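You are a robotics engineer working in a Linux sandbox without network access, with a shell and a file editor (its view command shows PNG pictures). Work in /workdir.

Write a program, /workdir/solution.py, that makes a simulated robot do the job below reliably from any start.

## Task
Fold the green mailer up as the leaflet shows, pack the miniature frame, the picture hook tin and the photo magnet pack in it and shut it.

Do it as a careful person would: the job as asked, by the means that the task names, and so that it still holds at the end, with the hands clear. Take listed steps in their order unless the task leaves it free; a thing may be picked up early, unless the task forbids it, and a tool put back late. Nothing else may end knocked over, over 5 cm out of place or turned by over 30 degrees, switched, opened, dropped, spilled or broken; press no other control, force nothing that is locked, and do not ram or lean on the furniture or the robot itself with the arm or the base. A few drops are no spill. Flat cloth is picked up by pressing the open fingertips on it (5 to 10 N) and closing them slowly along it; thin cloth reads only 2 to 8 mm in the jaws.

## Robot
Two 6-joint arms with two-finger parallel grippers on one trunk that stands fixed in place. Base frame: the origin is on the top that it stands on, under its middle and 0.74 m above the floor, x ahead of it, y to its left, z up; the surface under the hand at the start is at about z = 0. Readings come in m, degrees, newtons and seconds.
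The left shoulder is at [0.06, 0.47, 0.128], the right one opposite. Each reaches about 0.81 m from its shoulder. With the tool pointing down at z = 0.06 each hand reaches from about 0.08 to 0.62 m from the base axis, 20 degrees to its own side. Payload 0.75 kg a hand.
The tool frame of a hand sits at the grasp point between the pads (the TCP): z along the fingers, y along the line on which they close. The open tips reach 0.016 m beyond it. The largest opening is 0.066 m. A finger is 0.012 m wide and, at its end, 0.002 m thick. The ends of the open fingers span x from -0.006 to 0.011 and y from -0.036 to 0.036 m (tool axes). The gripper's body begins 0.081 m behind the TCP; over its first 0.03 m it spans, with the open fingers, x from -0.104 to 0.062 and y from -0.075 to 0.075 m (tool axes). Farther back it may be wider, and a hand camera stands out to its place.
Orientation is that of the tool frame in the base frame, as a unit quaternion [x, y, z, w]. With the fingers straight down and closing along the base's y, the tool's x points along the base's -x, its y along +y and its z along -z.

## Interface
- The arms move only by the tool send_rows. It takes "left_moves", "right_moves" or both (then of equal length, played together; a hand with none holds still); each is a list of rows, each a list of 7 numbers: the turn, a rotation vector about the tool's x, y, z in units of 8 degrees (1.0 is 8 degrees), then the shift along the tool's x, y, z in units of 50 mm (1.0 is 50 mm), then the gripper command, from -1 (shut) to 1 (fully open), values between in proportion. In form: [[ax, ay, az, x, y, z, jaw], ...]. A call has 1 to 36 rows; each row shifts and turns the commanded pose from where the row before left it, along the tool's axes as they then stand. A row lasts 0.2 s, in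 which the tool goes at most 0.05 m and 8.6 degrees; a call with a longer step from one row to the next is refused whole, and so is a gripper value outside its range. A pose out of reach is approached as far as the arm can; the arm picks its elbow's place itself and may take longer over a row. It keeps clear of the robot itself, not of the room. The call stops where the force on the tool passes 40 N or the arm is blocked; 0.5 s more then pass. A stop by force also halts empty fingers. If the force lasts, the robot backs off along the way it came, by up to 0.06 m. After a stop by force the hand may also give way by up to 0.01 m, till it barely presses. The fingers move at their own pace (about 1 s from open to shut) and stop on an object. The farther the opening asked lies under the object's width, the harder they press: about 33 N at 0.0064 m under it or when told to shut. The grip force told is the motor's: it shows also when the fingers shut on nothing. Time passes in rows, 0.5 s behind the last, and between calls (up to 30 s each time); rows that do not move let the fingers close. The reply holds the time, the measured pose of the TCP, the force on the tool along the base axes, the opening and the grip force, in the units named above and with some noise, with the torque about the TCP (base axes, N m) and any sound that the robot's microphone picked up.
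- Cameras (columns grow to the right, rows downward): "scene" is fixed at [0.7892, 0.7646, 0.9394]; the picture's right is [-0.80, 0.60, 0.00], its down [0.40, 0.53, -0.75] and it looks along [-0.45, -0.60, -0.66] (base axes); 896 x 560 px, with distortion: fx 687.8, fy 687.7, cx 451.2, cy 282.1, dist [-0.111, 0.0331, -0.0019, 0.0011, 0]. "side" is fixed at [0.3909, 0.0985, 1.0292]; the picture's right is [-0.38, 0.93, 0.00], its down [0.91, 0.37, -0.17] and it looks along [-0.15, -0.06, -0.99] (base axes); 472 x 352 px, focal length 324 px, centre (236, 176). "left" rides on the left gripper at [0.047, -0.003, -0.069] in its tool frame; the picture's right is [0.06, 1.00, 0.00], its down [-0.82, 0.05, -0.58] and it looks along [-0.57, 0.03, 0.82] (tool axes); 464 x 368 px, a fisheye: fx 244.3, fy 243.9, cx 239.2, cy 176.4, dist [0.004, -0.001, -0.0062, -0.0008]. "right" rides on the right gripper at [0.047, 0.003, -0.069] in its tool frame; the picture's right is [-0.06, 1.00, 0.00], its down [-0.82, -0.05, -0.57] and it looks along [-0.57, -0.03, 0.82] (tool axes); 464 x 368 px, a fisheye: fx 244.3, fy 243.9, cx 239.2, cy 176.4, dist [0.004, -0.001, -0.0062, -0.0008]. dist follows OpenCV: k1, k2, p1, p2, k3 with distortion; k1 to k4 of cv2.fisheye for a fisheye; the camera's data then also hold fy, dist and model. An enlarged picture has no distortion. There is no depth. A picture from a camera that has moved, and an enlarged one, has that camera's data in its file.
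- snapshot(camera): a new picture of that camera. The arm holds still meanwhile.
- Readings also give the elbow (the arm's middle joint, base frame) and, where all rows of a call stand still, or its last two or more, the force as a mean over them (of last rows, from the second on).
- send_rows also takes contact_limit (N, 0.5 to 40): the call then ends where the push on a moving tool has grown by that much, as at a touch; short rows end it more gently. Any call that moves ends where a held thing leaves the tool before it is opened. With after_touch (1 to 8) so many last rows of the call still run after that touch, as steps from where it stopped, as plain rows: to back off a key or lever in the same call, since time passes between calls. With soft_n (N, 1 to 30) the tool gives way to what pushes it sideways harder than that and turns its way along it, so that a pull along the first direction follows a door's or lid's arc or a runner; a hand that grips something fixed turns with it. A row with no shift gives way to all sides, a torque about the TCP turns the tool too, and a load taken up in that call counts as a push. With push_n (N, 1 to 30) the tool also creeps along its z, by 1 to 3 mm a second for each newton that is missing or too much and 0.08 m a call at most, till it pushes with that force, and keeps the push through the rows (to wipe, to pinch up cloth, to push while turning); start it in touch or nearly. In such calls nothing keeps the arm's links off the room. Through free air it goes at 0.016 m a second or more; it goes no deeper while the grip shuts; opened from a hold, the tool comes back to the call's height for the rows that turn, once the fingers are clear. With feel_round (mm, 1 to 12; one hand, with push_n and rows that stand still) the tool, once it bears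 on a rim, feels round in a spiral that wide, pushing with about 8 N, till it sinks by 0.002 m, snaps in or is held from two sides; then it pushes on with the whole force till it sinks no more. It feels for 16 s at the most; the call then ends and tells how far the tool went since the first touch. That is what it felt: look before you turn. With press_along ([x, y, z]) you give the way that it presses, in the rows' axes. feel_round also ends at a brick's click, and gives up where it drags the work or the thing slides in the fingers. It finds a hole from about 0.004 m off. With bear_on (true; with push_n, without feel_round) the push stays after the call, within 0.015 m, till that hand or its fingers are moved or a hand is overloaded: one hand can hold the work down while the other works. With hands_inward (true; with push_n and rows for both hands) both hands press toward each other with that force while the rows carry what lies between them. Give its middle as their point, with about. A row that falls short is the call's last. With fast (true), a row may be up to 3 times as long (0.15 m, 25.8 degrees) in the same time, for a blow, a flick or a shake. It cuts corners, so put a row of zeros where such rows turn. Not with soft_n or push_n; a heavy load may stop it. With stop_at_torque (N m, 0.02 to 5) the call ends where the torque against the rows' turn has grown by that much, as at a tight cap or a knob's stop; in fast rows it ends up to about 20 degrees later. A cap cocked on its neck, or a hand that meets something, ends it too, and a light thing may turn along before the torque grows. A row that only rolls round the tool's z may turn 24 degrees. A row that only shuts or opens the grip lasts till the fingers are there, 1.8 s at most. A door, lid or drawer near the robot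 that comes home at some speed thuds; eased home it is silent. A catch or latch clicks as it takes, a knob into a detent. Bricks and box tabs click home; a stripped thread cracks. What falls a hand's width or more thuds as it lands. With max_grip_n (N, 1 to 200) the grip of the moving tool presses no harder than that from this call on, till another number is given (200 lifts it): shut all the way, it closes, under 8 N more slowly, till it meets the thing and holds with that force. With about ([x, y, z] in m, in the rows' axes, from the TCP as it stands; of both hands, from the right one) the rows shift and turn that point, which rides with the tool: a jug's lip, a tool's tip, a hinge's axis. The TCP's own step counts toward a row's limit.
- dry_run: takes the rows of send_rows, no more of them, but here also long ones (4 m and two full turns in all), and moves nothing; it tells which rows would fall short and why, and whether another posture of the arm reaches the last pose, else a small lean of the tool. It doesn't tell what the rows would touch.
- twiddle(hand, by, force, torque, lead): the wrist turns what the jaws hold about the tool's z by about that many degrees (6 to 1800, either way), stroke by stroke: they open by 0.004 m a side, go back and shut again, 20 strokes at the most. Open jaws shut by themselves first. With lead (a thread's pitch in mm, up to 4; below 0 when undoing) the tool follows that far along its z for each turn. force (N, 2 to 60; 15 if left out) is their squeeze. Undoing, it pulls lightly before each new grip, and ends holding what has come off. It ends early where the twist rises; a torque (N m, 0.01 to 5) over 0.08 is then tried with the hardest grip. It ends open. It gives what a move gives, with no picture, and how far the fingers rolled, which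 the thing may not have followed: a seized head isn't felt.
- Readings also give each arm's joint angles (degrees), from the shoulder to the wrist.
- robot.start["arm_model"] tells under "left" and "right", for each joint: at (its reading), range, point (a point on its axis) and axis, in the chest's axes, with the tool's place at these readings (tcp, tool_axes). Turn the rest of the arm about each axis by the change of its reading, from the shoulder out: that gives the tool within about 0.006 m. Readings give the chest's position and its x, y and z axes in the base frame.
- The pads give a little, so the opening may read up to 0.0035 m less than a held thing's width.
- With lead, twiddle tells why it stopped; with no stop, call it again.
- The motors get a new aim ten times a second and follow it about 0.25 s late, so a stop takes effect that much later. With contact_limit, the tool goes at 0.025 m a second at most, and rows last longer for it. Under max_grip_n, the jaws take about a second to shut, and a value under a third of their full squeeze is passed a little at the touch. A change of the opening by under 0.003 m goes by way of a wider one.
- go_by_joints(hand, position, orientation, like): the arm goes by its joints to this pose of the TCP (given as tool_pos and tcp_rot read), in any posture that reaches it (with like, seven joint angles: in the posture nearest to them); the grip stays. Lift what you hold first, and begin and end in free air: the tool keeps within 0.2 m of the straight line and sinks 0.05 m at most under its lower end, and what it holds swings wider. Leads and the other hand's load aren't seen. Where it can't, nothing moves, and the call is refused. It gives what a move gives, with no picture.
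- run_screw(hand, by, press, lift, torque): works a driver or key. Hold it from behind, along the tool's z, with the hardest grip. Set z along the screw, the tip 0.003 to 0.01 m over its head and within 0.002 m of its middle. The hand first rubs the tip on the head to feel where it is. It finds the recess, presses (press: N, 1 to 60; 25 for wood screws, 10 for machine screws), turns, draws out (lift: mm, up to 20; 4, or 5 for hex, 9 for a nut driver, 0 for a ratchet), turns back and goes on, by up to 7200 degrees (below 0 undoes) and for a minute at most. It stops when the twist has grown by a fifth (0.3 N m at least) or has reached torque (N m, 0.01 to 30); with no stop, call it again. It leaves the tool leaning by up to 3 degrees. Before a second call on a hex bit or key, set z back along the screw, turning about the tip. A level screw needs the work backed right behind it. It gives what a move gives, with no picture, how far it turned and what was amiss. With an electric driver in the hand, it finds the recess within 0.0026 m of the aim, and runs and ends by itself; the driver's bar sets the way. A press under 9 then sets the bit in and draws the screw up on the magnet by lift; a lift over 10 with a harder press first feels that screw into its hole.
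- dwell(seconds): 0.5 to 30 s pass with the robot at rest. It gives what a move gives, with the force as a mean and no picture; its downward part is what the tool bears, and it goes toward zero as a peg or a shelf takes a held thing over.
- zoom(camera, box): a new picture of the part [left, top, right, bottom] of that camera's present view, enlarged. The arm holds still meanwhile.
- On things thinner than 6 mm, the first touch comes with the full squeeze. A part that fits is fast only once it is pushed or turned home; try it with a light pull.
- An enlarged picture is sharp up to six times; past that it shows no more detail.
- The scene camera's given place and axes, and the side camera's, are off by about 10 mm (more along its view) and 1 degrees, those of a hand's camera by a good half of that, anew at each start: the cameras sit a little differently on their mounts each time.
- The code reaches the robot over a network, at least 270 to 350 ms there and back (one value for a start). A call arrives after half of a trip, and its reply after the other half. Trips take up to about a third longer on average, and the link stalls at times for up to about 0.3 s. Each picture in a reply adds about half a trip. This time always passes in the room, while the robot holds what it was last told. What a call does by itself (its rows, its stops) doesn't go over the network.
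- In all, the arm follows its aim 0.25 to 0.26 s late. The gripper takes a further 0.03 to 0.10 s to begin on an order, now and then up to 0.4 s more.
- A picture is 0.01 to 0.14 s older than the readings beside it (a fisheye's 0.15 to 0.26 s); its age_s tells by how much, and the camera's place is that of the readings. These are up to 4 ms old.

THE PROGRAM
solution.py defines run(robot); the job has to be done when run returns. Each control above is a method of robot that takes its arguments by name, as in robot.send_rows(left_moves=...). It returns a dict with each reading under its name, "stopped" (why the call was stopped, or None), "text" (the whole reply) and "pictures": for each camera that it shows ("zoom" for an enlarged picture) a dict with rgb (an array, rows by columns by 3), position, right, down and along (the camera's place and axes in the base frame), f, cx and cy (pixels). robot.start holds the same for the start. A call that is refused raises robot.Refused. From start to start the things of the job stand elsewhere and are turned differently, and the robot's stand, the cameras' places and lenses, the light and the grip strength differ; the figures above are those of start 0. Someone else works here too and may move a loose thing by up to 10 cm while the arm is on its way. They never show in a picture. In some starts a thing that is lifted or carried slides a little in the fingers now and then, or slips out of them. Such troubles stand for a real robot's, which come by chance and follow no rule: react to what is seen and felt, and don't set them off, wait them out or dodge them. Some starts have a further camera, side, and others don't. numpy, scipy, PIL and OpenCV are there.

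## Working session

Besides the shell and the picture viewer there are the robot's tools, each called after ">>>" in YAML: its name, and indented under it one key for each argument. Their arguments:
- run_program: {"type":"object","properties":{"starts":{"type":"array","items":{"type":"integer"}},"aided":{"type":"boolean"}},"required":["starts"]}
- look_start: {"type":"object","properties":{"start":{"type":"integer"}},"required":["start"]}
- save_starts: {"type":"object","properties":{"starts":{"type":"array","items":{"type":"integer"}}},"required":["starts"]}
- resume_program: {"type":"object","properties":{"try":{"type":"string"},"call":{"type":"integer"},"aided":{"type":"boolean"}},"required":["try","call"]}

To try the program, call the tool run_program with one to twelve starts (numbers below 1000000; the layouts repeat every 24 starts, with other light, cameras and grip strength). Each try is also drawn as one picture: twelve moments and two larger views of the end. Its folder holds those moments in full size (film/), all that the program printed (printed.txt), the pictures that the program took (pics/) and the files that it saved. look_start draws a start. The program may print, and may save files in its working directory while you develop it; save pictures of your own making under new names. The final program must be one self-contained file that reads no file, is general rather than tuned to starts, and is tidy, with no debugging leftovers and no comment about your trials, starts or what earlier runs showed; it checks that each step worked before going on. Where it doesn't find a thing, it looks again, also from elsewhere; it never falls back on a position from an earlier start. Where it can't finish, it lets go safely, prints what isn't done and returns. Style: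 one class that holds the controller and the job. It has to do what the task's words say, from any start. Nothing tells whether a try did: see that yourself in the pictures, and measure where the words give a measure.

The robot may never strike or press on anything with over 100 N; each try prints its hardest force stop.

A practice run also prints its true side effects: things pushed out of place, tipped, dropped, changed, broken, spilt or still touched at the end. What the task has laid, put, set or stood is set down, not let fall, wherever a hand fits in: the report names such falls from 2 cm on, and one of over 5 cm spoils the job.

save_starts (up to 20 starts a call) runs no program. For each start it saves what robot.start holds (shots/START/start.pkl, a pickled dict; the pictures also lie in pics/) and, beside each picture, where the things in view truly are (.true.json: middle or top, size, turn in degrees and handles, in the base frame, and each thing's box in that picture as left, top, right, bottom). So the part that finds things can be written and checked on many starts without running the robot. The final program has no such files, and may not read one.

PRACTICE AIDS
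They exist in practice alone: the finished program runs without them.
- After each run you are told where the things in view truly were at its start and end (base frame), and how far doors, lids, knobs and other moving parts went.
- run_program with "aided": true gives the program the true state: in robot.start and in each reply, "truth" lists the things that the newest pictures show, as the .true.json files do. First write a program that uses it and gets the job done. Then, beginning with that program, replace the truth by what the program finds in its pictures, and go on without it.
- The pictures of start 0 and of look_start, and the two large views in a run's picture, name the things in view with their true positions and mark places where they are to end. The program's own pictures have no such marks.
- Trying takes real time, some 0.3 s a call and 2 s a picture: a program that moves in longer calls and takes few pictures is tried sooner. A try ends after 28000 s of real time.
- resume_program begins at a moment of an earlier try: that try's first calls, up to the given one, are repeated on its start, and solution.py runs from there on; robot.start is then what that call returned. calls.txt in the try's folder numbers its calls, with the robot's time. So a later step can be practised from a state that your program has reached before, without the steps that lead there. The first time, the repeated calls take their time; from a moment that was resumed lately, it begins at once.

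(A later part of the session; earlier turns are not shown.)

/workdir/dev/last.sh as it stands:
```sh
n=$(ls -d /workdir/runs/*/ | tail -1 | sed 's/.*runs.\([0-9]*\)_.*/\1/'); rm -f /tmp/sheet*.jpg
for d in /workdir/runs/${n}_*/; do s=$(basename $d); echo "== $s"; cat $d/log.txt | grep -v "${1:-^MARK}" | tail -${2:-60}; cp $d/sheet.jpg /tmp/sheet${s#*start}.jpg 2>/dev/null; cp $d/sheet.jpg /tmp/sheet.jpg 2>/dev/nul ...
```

>>> run_program:
  starts: [2,4,16]
  aided: true

```text
start 2: the program crashed; ended at 331 s after 169 calls; force stops 1, the hardest at 43 N; side effects: gift mailer is still touched; picture: runs/059_start2/film.png
truly, at the start (base frame, m): green mailer middle [0.241, -0.077, 0.002], turned 94.0 degrees; miniature frame middle [0.311, 0.467, 0.013], turned -179.0 degrees; green mailer inside top [0.237, -0.077, 0.003], turned 94.0 degrees; picture hook tin middle [0.312, 0.382, 0.013], turned -179.0 degrees; photo magnet pack middle [0.313, 0.297, 0.013], turned -179.0 degrees; green mailer left inner wall middle [0.257, -0.282, 0.002], turned to 0.0 degrees (shut 90.0, open 0.0); gift tray middle [0.312, 0.382, 0.006], turned -179.0 degrees; green mailer left wall top middle [0.254, -0.244, 0.002], turned to 0.0 degrees (shut 90.0, open 0.0); green mailer left front ear middle [0.34, -0.185, 0.002], turned to -0.0 degrees (shut 90.0, open 0.0); green mailer left outer wall middle [0.251, -0.206, 0.002], turned to -0.0 degrees (shut 90.0, open 0.0); green mailer left back ear middle [0.159, -0.199, 0.002], turned to 0.0 degrees (shut 90.0, open 0.0)
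truly, at the end (base frame, m): green mailer middle [0.289, -0.175, 0.002], turned 72.0 degrees; miniature frame middle [0.311, 0.467, 0.013], turned -179.0 degrees; green mailer inside top [0.285, -0.174, 0.003], turned 72.0 degrees; picture hook tin middle [0.312, 0.382, 0.013], turned -179.0 degrees; photo magnet pack middle [0.313, 0.297, 0.013], turned -179.0 degrees; green mailer back wall middle [0.228, -0.156, 0.036], turned to 78.1 degrees (shut 90.0, open 0.0); green mailer right inner wall middle [0.352, 0.018, 0.015], turned to -0.1 degrees (shut 90.0, open 0.0); green mailer front wall middle [0.348, -0.195, 0.036], turned to 80.7 degrees (shut 90.0, open 0.0); green mailer right wall top middle [0.341, -0.016, 0.003], turned to 18.6 degrees (shut 90.0, open 0.0); green mailer right front ear middle [0.352, -0.102, 0.039], turned to 91.2 degrees (shut 90.0, open 0.0); green mailer right back ear middle [0.266, -0.047, 0.035], turned to 5.2 degrees (shut 90.0, open 0.0); green mailer right outer wall middle [0.329, -0.053, 0.002], turned to 0.0 degrees (shut 90.0, open 0.0); green mailer lid middle [0.21, -0.15, 0.125], turned to -0.5 degrees (shut 90.0, open 0.0); green mailer left back ear middle [0.183, -0.259, 0.033], turned to -27.5 degrees (shut 90.0, open 0.0); green mailer left outer wall middle [0.249, -0.298, 0.002], turned to 0.1 degrees (shut 90.0, open 0.0); green mailer right lid wing middle [0.244, -0.047, 0.124], turned to 1.2 degrees (shut 90.0, open 0.0)
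truly, parts that move: green mailer left inner wall turns from 90 (shut) to 0 (open) degrees: 0 at the start, 0 to 0.5 on the way, 0.1 at the end; green mailer left wall top turns from 90 (shut) to 0 (open) degrees: 0 at the start, -0.3 to 0.4 on the way, -0.1 at the end; green mailer left front ear turns from 90 (shut) to 0 (open) degrees: -0 at the start, -73.7 to 0.3 on the way, -35.5 at the end; green mailer left outer wall turns from 90 (shut) to 0 (open) degrees: -0 at the start, -0 to 0.9 on the way, 0.1 at the end; green mailer left back ear turns from 90 (shut) to 0 (open) degrees: 0 at the start, -57.8 to 0.5 on the way, -27.5 at the end; green mailer right outer wall turns from 90 (shut) to 0 (open) degrees: -0 at the start, -1.1 to 0.5 on the way, 0 at the end; green mailer right wall top turns from 90 (shut) to 0 (open) degrees: 0 at the start, 0 to 19.4 on the way, 18.6 at the end; green mailer right front ear turns from 90 (shut) to 0 (open) degrees: -0 at the start, -73.7 to 172 on the way, 91.2 at the end
Traceback (most recent call last):
  File "solution.py", line 381, in run
    drag(s,(min(.295,e-.155),-0.135,0)); front0(s); ear0(s); back(s); front(s); ears(s,1); side(s,1)
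                                                                                           ~~~~^^^^^
  File "solution.py", line 368, in side
    zt=prise(s,h,(0,93.2*g),90*g,roll,'outer'+n,149.3,path=[(*(chain(a,d)-[93.2,0]),t,k) for a,d,t,k in((12,71,20,4),(26,69,23,3),(45,63,26,2),(70,56,27,1))])
  File "solution.py", line 262, in prise
    raise RuntimeError('prise failed')
RuntimeError: prise failed

start 4: the program crashed; ended at 124 s after 69 calls; force stops 0; side effects: gift mailer right back ear is still touched; gift mailer left inner is still touched; picture: runs/059_start4/film.png
truly, at the start (base frame, m): green mailer middle [0.32, -0.036, 0.002], turned 77.0 degrees; miniature frame middle [0.004, 0.314, 0.013], turned -93.0 degrees; green mailer inside top [0.316, -0.035, 0.003], turned 77.0 degrees; picture hook tin middle [0.089, 0.31, 0.013], turned -93.0 degrees; photo magnet pack middle [0.174, 0.306, 0.013], turned -93.0 degrees; green mailer left inner wall middle [0.274, -0.237, 0.002], turned to 0.0 degrees (shut 90.0, open 0.0); green mailer left wall top middle [0.283, -0.199, 0.002], turned to 0.0 degrees (shut 90.0, open 0.0); green mailer left front ear middle [0.383, -0.168, 0.002], turned to -0.0 degrees (shut 90.0, open 0.0); green mailer left outer wall middle [0.291, -0.161, 0.002], turned to -0.0 degrees (shut 90.0, open 0.0); gift tray middle [0.089, 0.31, 0.006], turned -93.0 degrees; green mailer right inner wall middle [0.366, 0.165, 0.002], turned to 0.0 degrees (shut 90.0, open 0.0); green mailer left back ear middle [0.206, -0.128, 0.002], turned to 0.0 degrees (shut 90.0, open 0.0); green mailer right wall top middle [0.357, 0.128, 0.002], turned to 0.0 degrees (shut 90.0, open 0.0)
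truly, at the end (base frame, m): green mailer middle [0.309, -0.15, 0.002], turned 69.0 degrees; miniature frame middle [0.004, 0.314, 0.013], turned -93.0 degrees; green mailer inside top [0.305, -0.149, 0.003], turned 69.0 degrees; picture hook tin middle [0.089, 0.31, 0.013], turned -93.0 degrees; photo magnet pack middle [0.174, 0.306, 0.013], turned -93.0 degrees; green mailer right back ear middle [0.312, -0.029, 0.033], turned to -19.0 degrees (shut 90.0, open 0.0); green mailer left inner wall middle [0.233, -0.342, 0.002], turned to 0.2 degrees (shut 90.0, open 0.0); green mailer left wall top middle [0.247, -0.306, 0.002], turned to -0.1 degrees (shut 90.0, open 0.0); green mailer right outer wall middle [0.356, -0.03, 0.002], turned to 0.0 degrees (shut 90.0, open 0.0); green mailer right wall top middle [0.37, 0.006, 0.002], turned to -0.0 degrees (shut 90.0, open 0.0); green mailer left outer wall middle [0.261, -0.27, 0.002], turned to -0.0 degrees (shut 90.0, open 0.0); green mailer right lid wing middle [0.365, -0.056, 0.102], turned to 0.2 degrees (shut 90.0, open 0.0); green mailer left back ear middle [0.234, -0.244, 0.028], turned to -1.4 degrees (shut 90.0, open 0.0); green mailer right inner wall middle [0.384, 0.042, 0.002], turned to -0.0 degrees (shut 90.0, open 0.0); green mailer left front ear middle [0.342, -0.287, 0.025], turned to 0.2 degrees (shut 90.0, open 0.0); green mailer back wall middle [0.277, -0.138, 0.029], turned to 130.0 degrees (shut 90.0, open 0.0)
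truly, parts that move: green mailer left inner wall turns from 90 (shut) to 0 (open) degrees: 0 at the start, 0 to 0.3 on the way, 0.2 at the end; green mailer left wall top turns from 90 (shut) to 0 (open) degrees: 0 at the start, -0.3 to 0.2 on the way, -0.1 at the end; green mailer left front ear turns from 90 (shut) to 0 (open) degrees: -0 at the start, -0 to 0.2 on the way, 0.2 at the end; green mailer left outer wall turns from 90 (shut) to 0 (open) degrees: -0 at the start, -0 to 0.2 on the way, -0 at the end; green mailer right inner wall turns from 90 (shut) to 0 (open) degrees: 0 at the start, 0 to 0 on the way, -0 at the end; green mailer left back ear turns from 90 (shut) to 0 (open) degrees: 0 at the start, -1.4 to 0.3 on the way, -1.4 at the end; green mailer right wall top turns from 90 (shut) to 0 (open) degrees: 0 at the start, 0 to 0 on the way, -0 at the end; green mailer right outer wall turns from 90 (shut) to 0 (open) degrees: -0 at the start, -0.1 to 0.6 on the way, 0 at the end
Traceback (most recent call last):
  File "solution.py", line 381, in run
    drag(s,(min(.295,e-.155),-0.135,0)); front0(s); ear0(s); back(s); front(s); ears(s,1); side(s,1)
                                                             ~~~~^^^
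  File "solution.py", line 316, in back
    s.move(right=[s.rel('right',(0,0,30),F=(0,0,0)),s.pose((-10,-230,70),Rh,0),s.pose((-70,-200,80),tool(15,-132,-132),0),s.pose((-55,10,80),Rp,0),p(128,0,15)]); s.settle('right')
    ~~~~~~^^^^^^^^^^^^^^^^^^^^^^^^^^^^^^^^^^^^^^^^^^^^^^^^^^^^^^^^^^^^^^^^^^^^^^^^^^^^^^^^^^^^^^^^^^^^^^^^^^^^^^^^^^^^^^^^^^^^^^^^^^^^^^^^^^^^^^^^^^^^^^^^^^^^^^
  File "solution.py", line 107, in move
    aims={h:s.aim(h,Pose(A[h].p+t*(g.p-A[h].p),A[h].R@Ro.from_rotvec(t*turn[h]).as_matrix(),g.jaw,A[h].F+t*(g.F-A[h].F))) for h,g in goal.items()}
            ~~~~~^^^^^^^^^^^^^^^^^^^^^^^^^^^^^^^^^^^^^^^^^^^^^^^^^^^^^^^^^^^^^^^^^^^^^^^^^^^^^^^^^^^^^^^^^^^^^^^^^^^^^^^^
  File "solution.py", line 92, in aim
    if q is None or (q<LO).any() or (q>HI).any(): raise RuntimeError(f'{h} cannot reach {s.M(g.p).round()} {q}')
                                                  ^^^^^^^^^^^^^^^^^^^^^^^^^^^^^^^^^^^^^^^^^^^^^^^^^^^^^^^^^^^^^^
RuntimeError: right cannot reach [ -70. -200.   80.] [ 65.23444718 -36.14314897 149.28826182 -11.25630527  55.52345085
 181.90663532]

start 16: the program crashed; ended at 116 s after 63 calls; force stops 0; side effects: gift mailer right back ear is still touched; gift mailer left inner is still touched; picture: runs/059_start16/film.png
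truly, at the start (base frame, m): green mailer middle [0.246, -0.076, 0.002], turned 67.0 degrees; miniature frame middle [0.013, 0.308, 0.013], turned -92.0 degrees; green mailer inside top [0.243, -0.074, 0.003], turned 67.0 degrees; picture hook tin middle [0.098, 0.305, 0.013], turned -92.0 degrees; photo magnet pack middle [0.183, 0.301, 0.013], turned -92.0 degrees; green mailer left front ear middle [0.285, -0.217, 0.002], turned to -0.0 degrees (shut 90.0, open 0.0); green mailer left inner wall middle [0.166, -0.266, 0.002], turned to 0.0 degrees (shut 90.0, open 0.0); green mailer right inner wall middle [0.327, 0.114, 0.002], turned to 0.0 degrees (shut 90.0, open 0.0); gift tray middle [0.098, 0.305, 0.006], turned -92.0 degrees; green mailer left wall top middle [0.181, -0.231, 0.002], turned to 0.0 degrees (shut 90.0, open 0.0); green mailer right wall top middle [0.312, 0.079, 0.002], turned to 0.0 degrees (shut 90.0, open 0.0); green mailer left outer wall middle [0.196, -0.195, 0.002], turned to -0.0 degrees (shut 90.0, open 0.0); green mailer right back ear middle [0.208, 0.065, 0.002], turned to 0.0 degrees (shut 90.0, open 0.0); green mailer right outer wall middle [0.297, 0.043, 0.002], turned to -0.0 degrees (shut 90.0, open 0.0); green mailer right lid wing middle [0.121, 0.095, 0.002], turned to 0.0 degrees (shut 90.0, open 0.0); green mailer front wall middle [0.331, -0.112, 0.002], turned to 0.0 degrees (shut 90.0, open 0.0)
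truly, at the end (base frame, m): green mailer middle [0.312, -0.139, 0.002], turned 69.0 degrees; miniature frame middle [0.013, 0.308, 0.013], turned -92.0 degrees; green mailer inside top [0.309, -0.137, 0.003], turned 69.0 degrees; picture hook tin middle [0.098, 0.305, 0.013], turned -92.0 degrees; photo magnet pack middle [0.183, 0.301, 0.013], turned -92.0 degrees; green mailer right back ear middle [0.314, -0.018, 0.033], turned to -19.6 degrees (shut 90.0, open 0.0); green mailer left inner wall middle [0.24, -0.332, 0.002], turned to 0.2 degrees (shut 90.0, open 0.0); green mailer left wall top middle [0.253, -0.296, 0.002], turned to -0.2 degrees (shut 90.0, open 0.0); green mailer right outer wall middle [0.358, -0.018, 0.002], turned to 0.0 degrees (shut 90.0, open 0.0); green mailer right wall top middle [0.371, 0.019, 0.002], turned to 0.0 degrees (shut 90.0, open 0.0); green mailer left outer wall middle [0.267, -0.259, 0.002], turned to 0.1 degrees (shut 90.0, open 0.0); green mailer right lid wing middle [0.366, -0.043, 0.103], turned to 0.5 degrees (shut 90.0, open 0.0); green mailer left back ear middle [0.239, -0.234, 0.028], turned to -1.4 degrees (shut 90.0, open 0.0); green mailer right inner wall middle [0.385, 0.054, 0.002], turned to -0.0 degrees (shut 90.0, open 0.0); green mailer back wall middle [0.281, -0.127, 0.029], turned to 129.8 degrees (shut 90.0, open 0.0); green mailer left front ear middle [0.348, -0.275, 0.025], turned to 0.2 degrees (shut 90.0, open 0.0)
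truly, parts that move: green mailer left front ear turns from 90 (shut) to 0 (open) degrees: -0 at the start, -0 to 0.2 on the way, 0.2 at the end; green mailer left inner wall turns from 90 (shut) to 0 (open) degrees: 0 at the start, 0 to 0.3 on the way, 0.2 at the end; green mailer right inner wall turns from 90 (shut) to 0 (open) degrees: 0 at the start, 0 to 0 on the way, -0 at the end; green mailer left wall top turns from 90 (shut) to 0 (open) degrees: 0 at the start, -0.2 to 0 on the way, -0.2 at the end; green mailer right wall top turns from 90 (shut) to 0 (open) degrees: 0 at the start, 0 to 0 on the way, 0 at the end; green mailer left outer wall turns from 90 (shut) to 0 (open) degrees: -0 at the start, -0 to 0.4 on the way, 0.1 at the end; green mailer right back ear turns from 90 (shut) to 0 (open) degrees: 0 at the start, -19.6 to 74.5 on the way, -19.6 at the end; green mailer right outer wall turns from 90 (shut) to 0 (open) degrees: -0 at the start, -0 to 0.7 on the way, 0 at the end
Traceback (most recent call last):
  File "solution.py", line 381, in run
    drag(s,(min(.295,e-.155),-0.135,0)); front0(s); ear0(s); back(s); front(s); ears(s,1); side(s,1)
                                                             ~~~~^^^
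  File "solution.py", line 316, in back
    s.move(right=[s.rel('right',(0,0,30),F=(0,0,0)),s.pose((-10,-230,70),Rh,0),s.pose((-70,-200,80),tool(15,-132,-132),0),s.pose((-55,10,80),Rp,0),p(128,0,15)]); s.settle('right')
    ~~~~~~^^^^^^^^^^^^^^^^^^^^^^^^^^^^^^^^^^^^^^^^^^^^^^^^^^^^^^^^^^^^^^^^^^^^^^^^^^^^^^^^^^^^^^^^^^^^^^^^^^^^^^^^^^^^^^^^^^^^^^^^^^^^^^^^^^^^^^^^^^^^^^^^^^^^^^
  File "solution.py", line 107, in move
    aims={h:s.aim(h,Pose(A[h].p+t*(g.p-A[h].p),A[h].R@Ro.from_rotvec(t*turn[h]).as_matrix(),g.jaw,A[h].F+t*(g.F-A[h].F))) for h,g in goal.items()}
            ~~~~~^^^^^^^^^^^^^^^^^^^^^^^^^^^^^^^^^^^^^^^^^^^^^^^^^^^^^^^^^^^^^^^^^^^^^^^^^^^^^^^^^^^^^^^^^^^^^^^^^^^^^^^^
  File "solution.py", line 92, in aim
    if q is None or (q<LO).any() or (q>HI).any(): raise RuntimeError(f'{h} cannot reach {s.M(g.p).round()} {q}')
                                                  ^^^^^^^^^^^^^^^^^^^^^^^^^^^^^^^^^^^^^^^^^^^^^^^^^^^^^^^^^^^^^^
RuntimeError: right cannot reach [ -70. -200.   80.] [ 64.48774987 -33.65658234 147.91018026 -11.02498418  54.14317282
 180.35068317]
```

```bash
cd /workdir; bash dev/last.sh '^MARK\|^branch' 70 | sed 's/ e\[[-0-9,]*\]//g' | cut -c1-190
```

```text
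== 059_start16
[10] slide: L [6,76,6] F[3,-1,6] w0 | R [10,-85,4] F[-8,-4,13] w0 | box [264,-81,2] -14  | 
[11] slide: R [37,-86,1] F[-8,-5,7] w0 | box [279,-88,2] -4  | 
[12] slide: R [38,-86,1] F[-13,-6,7] w0 | box [284,-88,2] 0  | 
[14] slide: L [-33,175,60] F[6,-8,-3] w0 | R [34,-86,2] F[5,10,11] w0 | box [293,-126,2] -7  | 
[15] slide: R [25,-86,2] F[10,8,14] w0 | box [283,-140,2] -11  | 
[16] slide: R [25,-84,2] F[10,1,21] w0 | box [267,-138,2] -15  | 
box [ 0.253 -0.136  0.   ] -18
[20] held: L [-15,16,7] F[-1,0,0] w0 | R [133,-40,114] F[-1,0,0] w66 | box [253,-137,2] -18  | 
   t8 D6 a0.2 x0 4.1 z 0.7 x -1.6 dz -0.1 f[12,0,-1]
   t20 D6 a1.0 x0 3.9 z 0.5 x -1.2 dz 0.4 f[13,6,-1]
[29] prise: L [-13,18,7] F[-8,3,17] w0 | R [59,-37,67] F[9,7,-3] w66 | box [251,-131,2] -20  | front=60
[32] front0: L [-12,9,120] F[1,-2,-5] w0 | R [98,-45,116] F[-1,0,-5] w50 | box [252,-130,2] -20  | front=45
[38] slide: L [-99,146,129] F[-2,1,-1] w66 | R [-64,-20,5] F[-5,-4,6] w0 | box [293,-130,2] -20  | front=44
[39] slide: R [-59,-21,4] F[-6,-6,7] w0 | box [318,-140,2] -20  | front=44
[40] slide: R [-61,-19,4] F[5,6,2] w0 | box [314,-134,2] -20  | front=44
[43] held: R [-95,-18,4] F[1,0,2] w0 | box [311,-131,2] -20  | front=44
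   t8 D10 a0.1 x0 0.7 z 2.6 x -0.9 dz 0.1 f[-3,14,6]
   t20 D10 a1.0 x0 3.5 z 3.3 x -0.4 dz -0.1 f[-7,12,6]
[52] prise: L [-105,74,57] F[-3,5,-2] w66 | R [-95,-20,4] F[-3,3,22] w0 | box [313,-134,2] -21  | front=44 bear+=74
[62] pinch: L [-99,100,17] F[-9,6,2] w2 | R [8,-202,6] F[1,2,6] w0 | box [313,-139,2] -21  | bear+=52
[63] 128: L [-36,103,35] F[0,-1,-4] w2 | box [312,-139,2] -20  | back=130 bear-=-1 bear+=-19
== 059_start2
[10] slide: L [8,77,7] F[2,-3,4] w0 | R [-28,-79,3] F[7,4,2] w0 | box [239,-77,2] 3  | 
[11] slide: R [-44,-72,3] F[6,-1,9] w0 | box [235,-76,2] 1  | 
[13] slide: L [-18,176,61] F[3,-8,-4] w0 | R [-42,-81,3] F[-4,7,15] w0 | box [271,-111,2] 4  | 
[14] slide: R [-39,-88,4] F[-2,8,16] w0 | box [291,-137,2] 4  | 
box [ 0.293 -0.145  0.   ] 4
[18] held: L [-11,16,9] F[2,-4,0] w0 | R [135,-41,113] F[-8,-5,-2] w66 | box [294,-147,2] 4  | 
   t8 D6 a0.1 x0 5.6 z 0.9 x -0.3 dz -0.1 f[19,5,-2]
   t20 D6 a0.9 x0 5.5 z 1.1 x -0.2 dz 0.3 f[20,6,-1]
[27] prise: L [-9,18,9] F[-5,3,15] w0 | R [61,-41,68] F[14,6,-2] w66 | box [289,-143,2] 2  | front=59
[30] front0: L [-9,11,119] F[1,-3,-6] w0 | R [99,-44,116] F[1,1,-4] w50 | box [289,-143,2] 2  | front=44
[36] slide: L [-79,154,130] F[-1,2,0] w66 | R [-72,-21,4] F[-8,-5,7] w0 | box [306,-135,2] 1  | front=44
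[39] held: R [-96,-20,4] F[0,0,0] w0 | box [306,-136,2] 1  | 
   t8 D10 a0.1 x0 2.4 z 4.2 x 0.9 dz -0.0 f[-3,15,2]
   t20 D10 a1.4 x0 4.4 z 4.2 x 2.4 dz 0.3 f[-1,5,2]
[48] prise: L [-103,81,66] F[-1,9,0] w66 | R [-96,-20,3] F[-2,-1,23] w0 | box [309,-140,2] 1  | front=44 bear+=71
[58] pinch: L [-100,101,15] F[-2,7,3] w2 | R [9,-200,4] F[2,1,10] w0 | box [307,-143,5] 2 2 | bear+=49
[59] 128: L [-37,99,37] F[1,-3,-5] w2 | R [9,-201,4] F[1,5,8] w0 | box [308,-140,2] 1  | back=130 bear-=-1 bear+=-21
[61] 150: L [-31,99,28] F[-4,13,6] w2 | R [-12,7,36] F[-6,-6,25] w0 | box [318,-138,2] 5  | back=145 front=43 bear-=-11 bear+=-37
   creep cmd 153 a 150.8 f 15 tip [-0.8  7.4 29.7]
   creep cmd 157 a 156.1 f 16 tip [-1.   6.5 24.1]
[66] press: L [-23,93,32] F[-1,4,3] w18 | R [-11,5,24] F[1,1,16] w0 | box [318,-138,2] 5  | back=156 front=43 bear-=-58 bear+=-59
[67] again: L [-26,100,29] F[6,-7,-1] w2 | R [-15,6,31] F[3,2,0] w0 | box [322,-137,2] 6  | back=148 front=43 bear-=-38 bear+=-37
[71] free: L [-82,158,77] F[3,-6,-4] w30 | R [-36,-213,111] F[2,1,-3] w0 | box [298,-145,2] -2  | back=93 bear-=-28 bear+=-18
[79] slide: L [-20,121,7] F[6,-6,8] w0 | R [79,-81,133] F[-3,-3,-2] w60 | box [288,-122,2] 0  | back=86 front=42 bear+=-18
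[80] slide: L [-21,122,7] F[8,-3,10] w0 | box [277,-118,2] 1  | back=85 front=42 bear+=-18
[84] held: L [-28,120,7] F[0,-3,0] w0 | R [128,28,106] F[5,5,3] w60 | box [274,-119,2] 2  | back=85 front=42 bear+=-18
[85] 120: L [-28,121,7] F[2,-8,14] w0 | R [12,31,68] F[10,10,1] w40 | box [269,-117,2] 0  | back=85 front=116 bear+=-18
  STOP stopped in row 6 (right hand): the force on the tool passed its limit at 43 N (the readings are from after the stop); the commanded pose is now the me
   creep cmd 158 a 138.9 f 4 tip [-4.3 30.  47.3]
   creep cmd 162 a 149.0 f 25 tip [ 5.2 26.  28.4]
   creep cmd 162 a 150.6 f 24 tip [ 4.7 26.1 27.5]
   creep cmd 162 a 153.8 f 22 tip [ 3.6 25.9 25.4]
   creep cmd 164.16 a 161.5 f 22 tip [ 1.5 25.8 20.6]
[93] dwelt: R [4,27,21] F[4,8,22] w33 | box [266,-118,2] -1  | back=85 front=162 fear-=-74 bear+=-18 fear+=-74
[96] free: R [62,33,124] F[1,1,-5] w50 | box [266,-118,2] -1  | back=85 front=95 fear-=-37 bear+=-18 fear+=-37
[104] swept fear+: L [60,64,58] F[-5,6,2] w66 | R [11,-37,4] F[2,1,10] w0 | box [265,-117,2] -1  | back=84 front=81 bear-=-28 fear-=-37 bear+=-18 fear+=135
[105] squeezed: L [50,61,56] F[7,-9,-5] w7 | box [265,-117,2] -1  | back=84 front=90 bear-=-28 fear-=-37 bear+=-18 fear+=172
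[106] rest: L [58,180,69] F[5,-5,-5] w66 | box [265,-117,2] -1  | back=84 front=83 bear-=-28 fear-=-37 fear+=92
[109] swept bear+: L [-98,65,53] F[-4,6,2] w66 | R [1,-26,3] F[2,-4,8] w0 | box [286,-134,2] -10  | back=95 front=81 bear-=-28 fear-=-37 bear+=8 fear+=92
[110] squeezed: L [-67,64,52] F[-11,11,4] w3 | R [0,-26,4] F[5,-4,12] w0 | box [294,-138,2] -13  | back=101 front=81 bear-=-28 fear-=-37 lid=-3 bear+=16 fear+=92 outer+=-1 top+=1
[111] rest: L [-99,169,70] F[6,-3,-7] w66 | R [-18,-26,4] F[3,-2,8] w0 | box [310,-142,2] -20  | back=90 front=80 bear-=-28 fear-=-36 lid=-2 bear+=5 wing+=1
[113] ears: L [-1,230,181] F[-10,2,-1] w66 | box [309,-142,2] -20  | back=90 front=80 bear-=-28 fear-=-36 lid=-1 bear+=5 fear+=92
   t8 D10 a0.0 x0 -0.5 z 5.2 x -2.8 dz 2.3 f[-3,5,2]
   t20 D13 a0.0 x0 0.6 z 6.5 x -4.5 dz 1.7 f[-4,7,6]
[123] prise: L [-5,137,142] F[-9,6,-2] w66 | R [-22,1,3] F[-2,2,6] w0 | box [295,-160,2] -20  | back=87 front=80 bear-=-28 fear-=-36 bear+=5 fear+=91 wing+=1
   t8 D16 a0.0 x0 0.1 z 5.4 x -2.9 dz 0.0 f[-2,11,8]
   t20 D16 a0.3 x0 -0.3 z 6.8 x 2.7 dz -1.3 f[-2,6,7]
[132] prise: L [-5,140,142] F[-10,6,-2] w66 | box [293,-164,2] -19  | back=82 front=80 bear-=-28 fear-=-36 bear+=5 fear+=91 wing+=1 top+=14
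   t8 D16 a0.0 x0 -0.1 z 6.2 x -6.2 dz -0.9 f[2,6,7]
   t20 D16 a0.0 x0 0.3 z 6.4 x 2.3 dz -1.1 f[-9,10,9]
[141] prise: L [-7,137,142] F[-9,6,-2] w66 | box [293,-166,2] -19  | back=79 front=81 bear-=-28 fear-=-36 bear+=5 fear+=91 wing+=1
   t8 D16 a0.0 x0 -0.0 z 6.1 x -9.4 dz -0.9 f[-1,8,9]
   t20 D16 a0.5 x0 0.6 z 5.8 x 4.2 dz -0.2 f[-3,9,8]
[150] prise:  | box [292,-168,2] -19  | back=79 front=81 bear-=-28 bear+=5 fear+=91 wing+=1 top+=18
   t8 D16 a0.0 x0 -0.3 z 6.2 x -6.0 dz -0.9 f[-4,9,8]
   t20 D16 a0.3 x0 -0.1 z 6.2 x 3.3 dz -0.9 f[-4,8,7]
[159] prise: L [-7,139,141] F[-9,6,-2] w66 | box [291,-170,2] -18  | back=78 front=81 bear-=-28 bear+=5 fear+=91 wing+=1 top+=18
   t8 D16 a0.0 x0 0.5 z 5.3 x -3.2 dz 0.2 f[-5,13,10]
   t20 D16 a0.1 x0 0.4 z 5.6 x 4.4 dz -0.2 f[-1,7,8]
[168] prise: L [-5,139,141] F[-10,8,-2] w66 | box [289,-175,2] -18  | back=78 front=81 bear-=-28 bear+=5 fear+=91 wing+=1 top+=19
== 059_start4
[10] slide: L [12,72,5] F[0,1,6] w0 | R [-3,-87,5] F[-9,-7,10] w0 | box [333,-34,2] -7  | 
[11] slide: R [22,-98,5] F[-5,-4,2] w0 | box [341,-36,2] -2  | 
[13] slide: L [-35,214,59] F[7,-6,-3] w0 | R [20,-102,5] F[4,11,16] w0 | box [332,-124,2] -14  | 
[14] slide: R [19,-102,5] F[7,8,13] w0 | box [301,-144,2] -17  | 
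[15] slide: R [19,-102,4] F[5,-1,15] w0 | box [287,-131,2] -18  | 
box [ 0.285 -0.131  0.   ] -18
[19] held: L [-18,15,6] F[2,-2,0] w0 | R [134,-43,114] F[-3,-3,-2] w66 | box [286,-132,2] -18  | 
   t8 D6 a0.1 x0 0.8 z 2.0 x -1.7 dz 0.1 f[16,9,0]
   t20 D6 a1.0 x0 1.6 z 2.8 x -2.7 dz -0.0 f[15,7,0]
[28] prise: L [-17,16,6] F[-1,-4,21] w0 | R [60,-40,71] F[9,5,-3] w66 | box [284,-125,2] -20  | front=59
[31] front0: L [-17,6,121] F[2,-2,-5] w0 | R [96,-45,116] F[0,1,-5] w50 | box [285,-125,2] -20  | front=45
[37] slide: L [-80,163,128] F[-2,2,-2] w66 | R [-72,-24,5] F[-7,-5,11] w0 | box [306,-134,2] -19  | front=45
[40] held: R [-95,-21,6] F[0,1,0] w0 | box [308,-133,2] -19  | 
   t8 D10 a0.3 x0 0.4 z 1.9 x -0.4 dz 1.0 f[1,8,3]
   t20 D10 a0.1 x0 3.7 z 2.7 x 0.0 dz -0.2 f[-2,7,5]
[49] prise: L [-108,71,59] F[-4,4,-1] w66 | R [-95,-21,5] F[-4,-1,20] w0 | box [309,-138,2] -19  | front=44
   t8 D10 a0.0 x0 4.3 z 1.8 x -0.4 dz 0.3 f[-7,18,3]
   t20 D10 a0.7 x0 1.5 z 2.5 x -0.0 dz 0.1 f[-2,8,5]
[58] prise: L [-103,86,66] F[-3,8,10] w66 | R [-95,-21,5] F[-3,-9,23] w0 | box [311,-145,2] -21  | front=44 bear+=64
[68] pinch: L [-99,100,15] F[-5,4,1] w2 | R [9,-200,4] F[2,3,5] w0 | box [311,-150,3] -22  | bear+=52
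[69] 128: L [-33,104,35] F[0,-2,-2] w2 | box [309,-150,2] -21  | back=130 bear-=-1 bear+=-19
```

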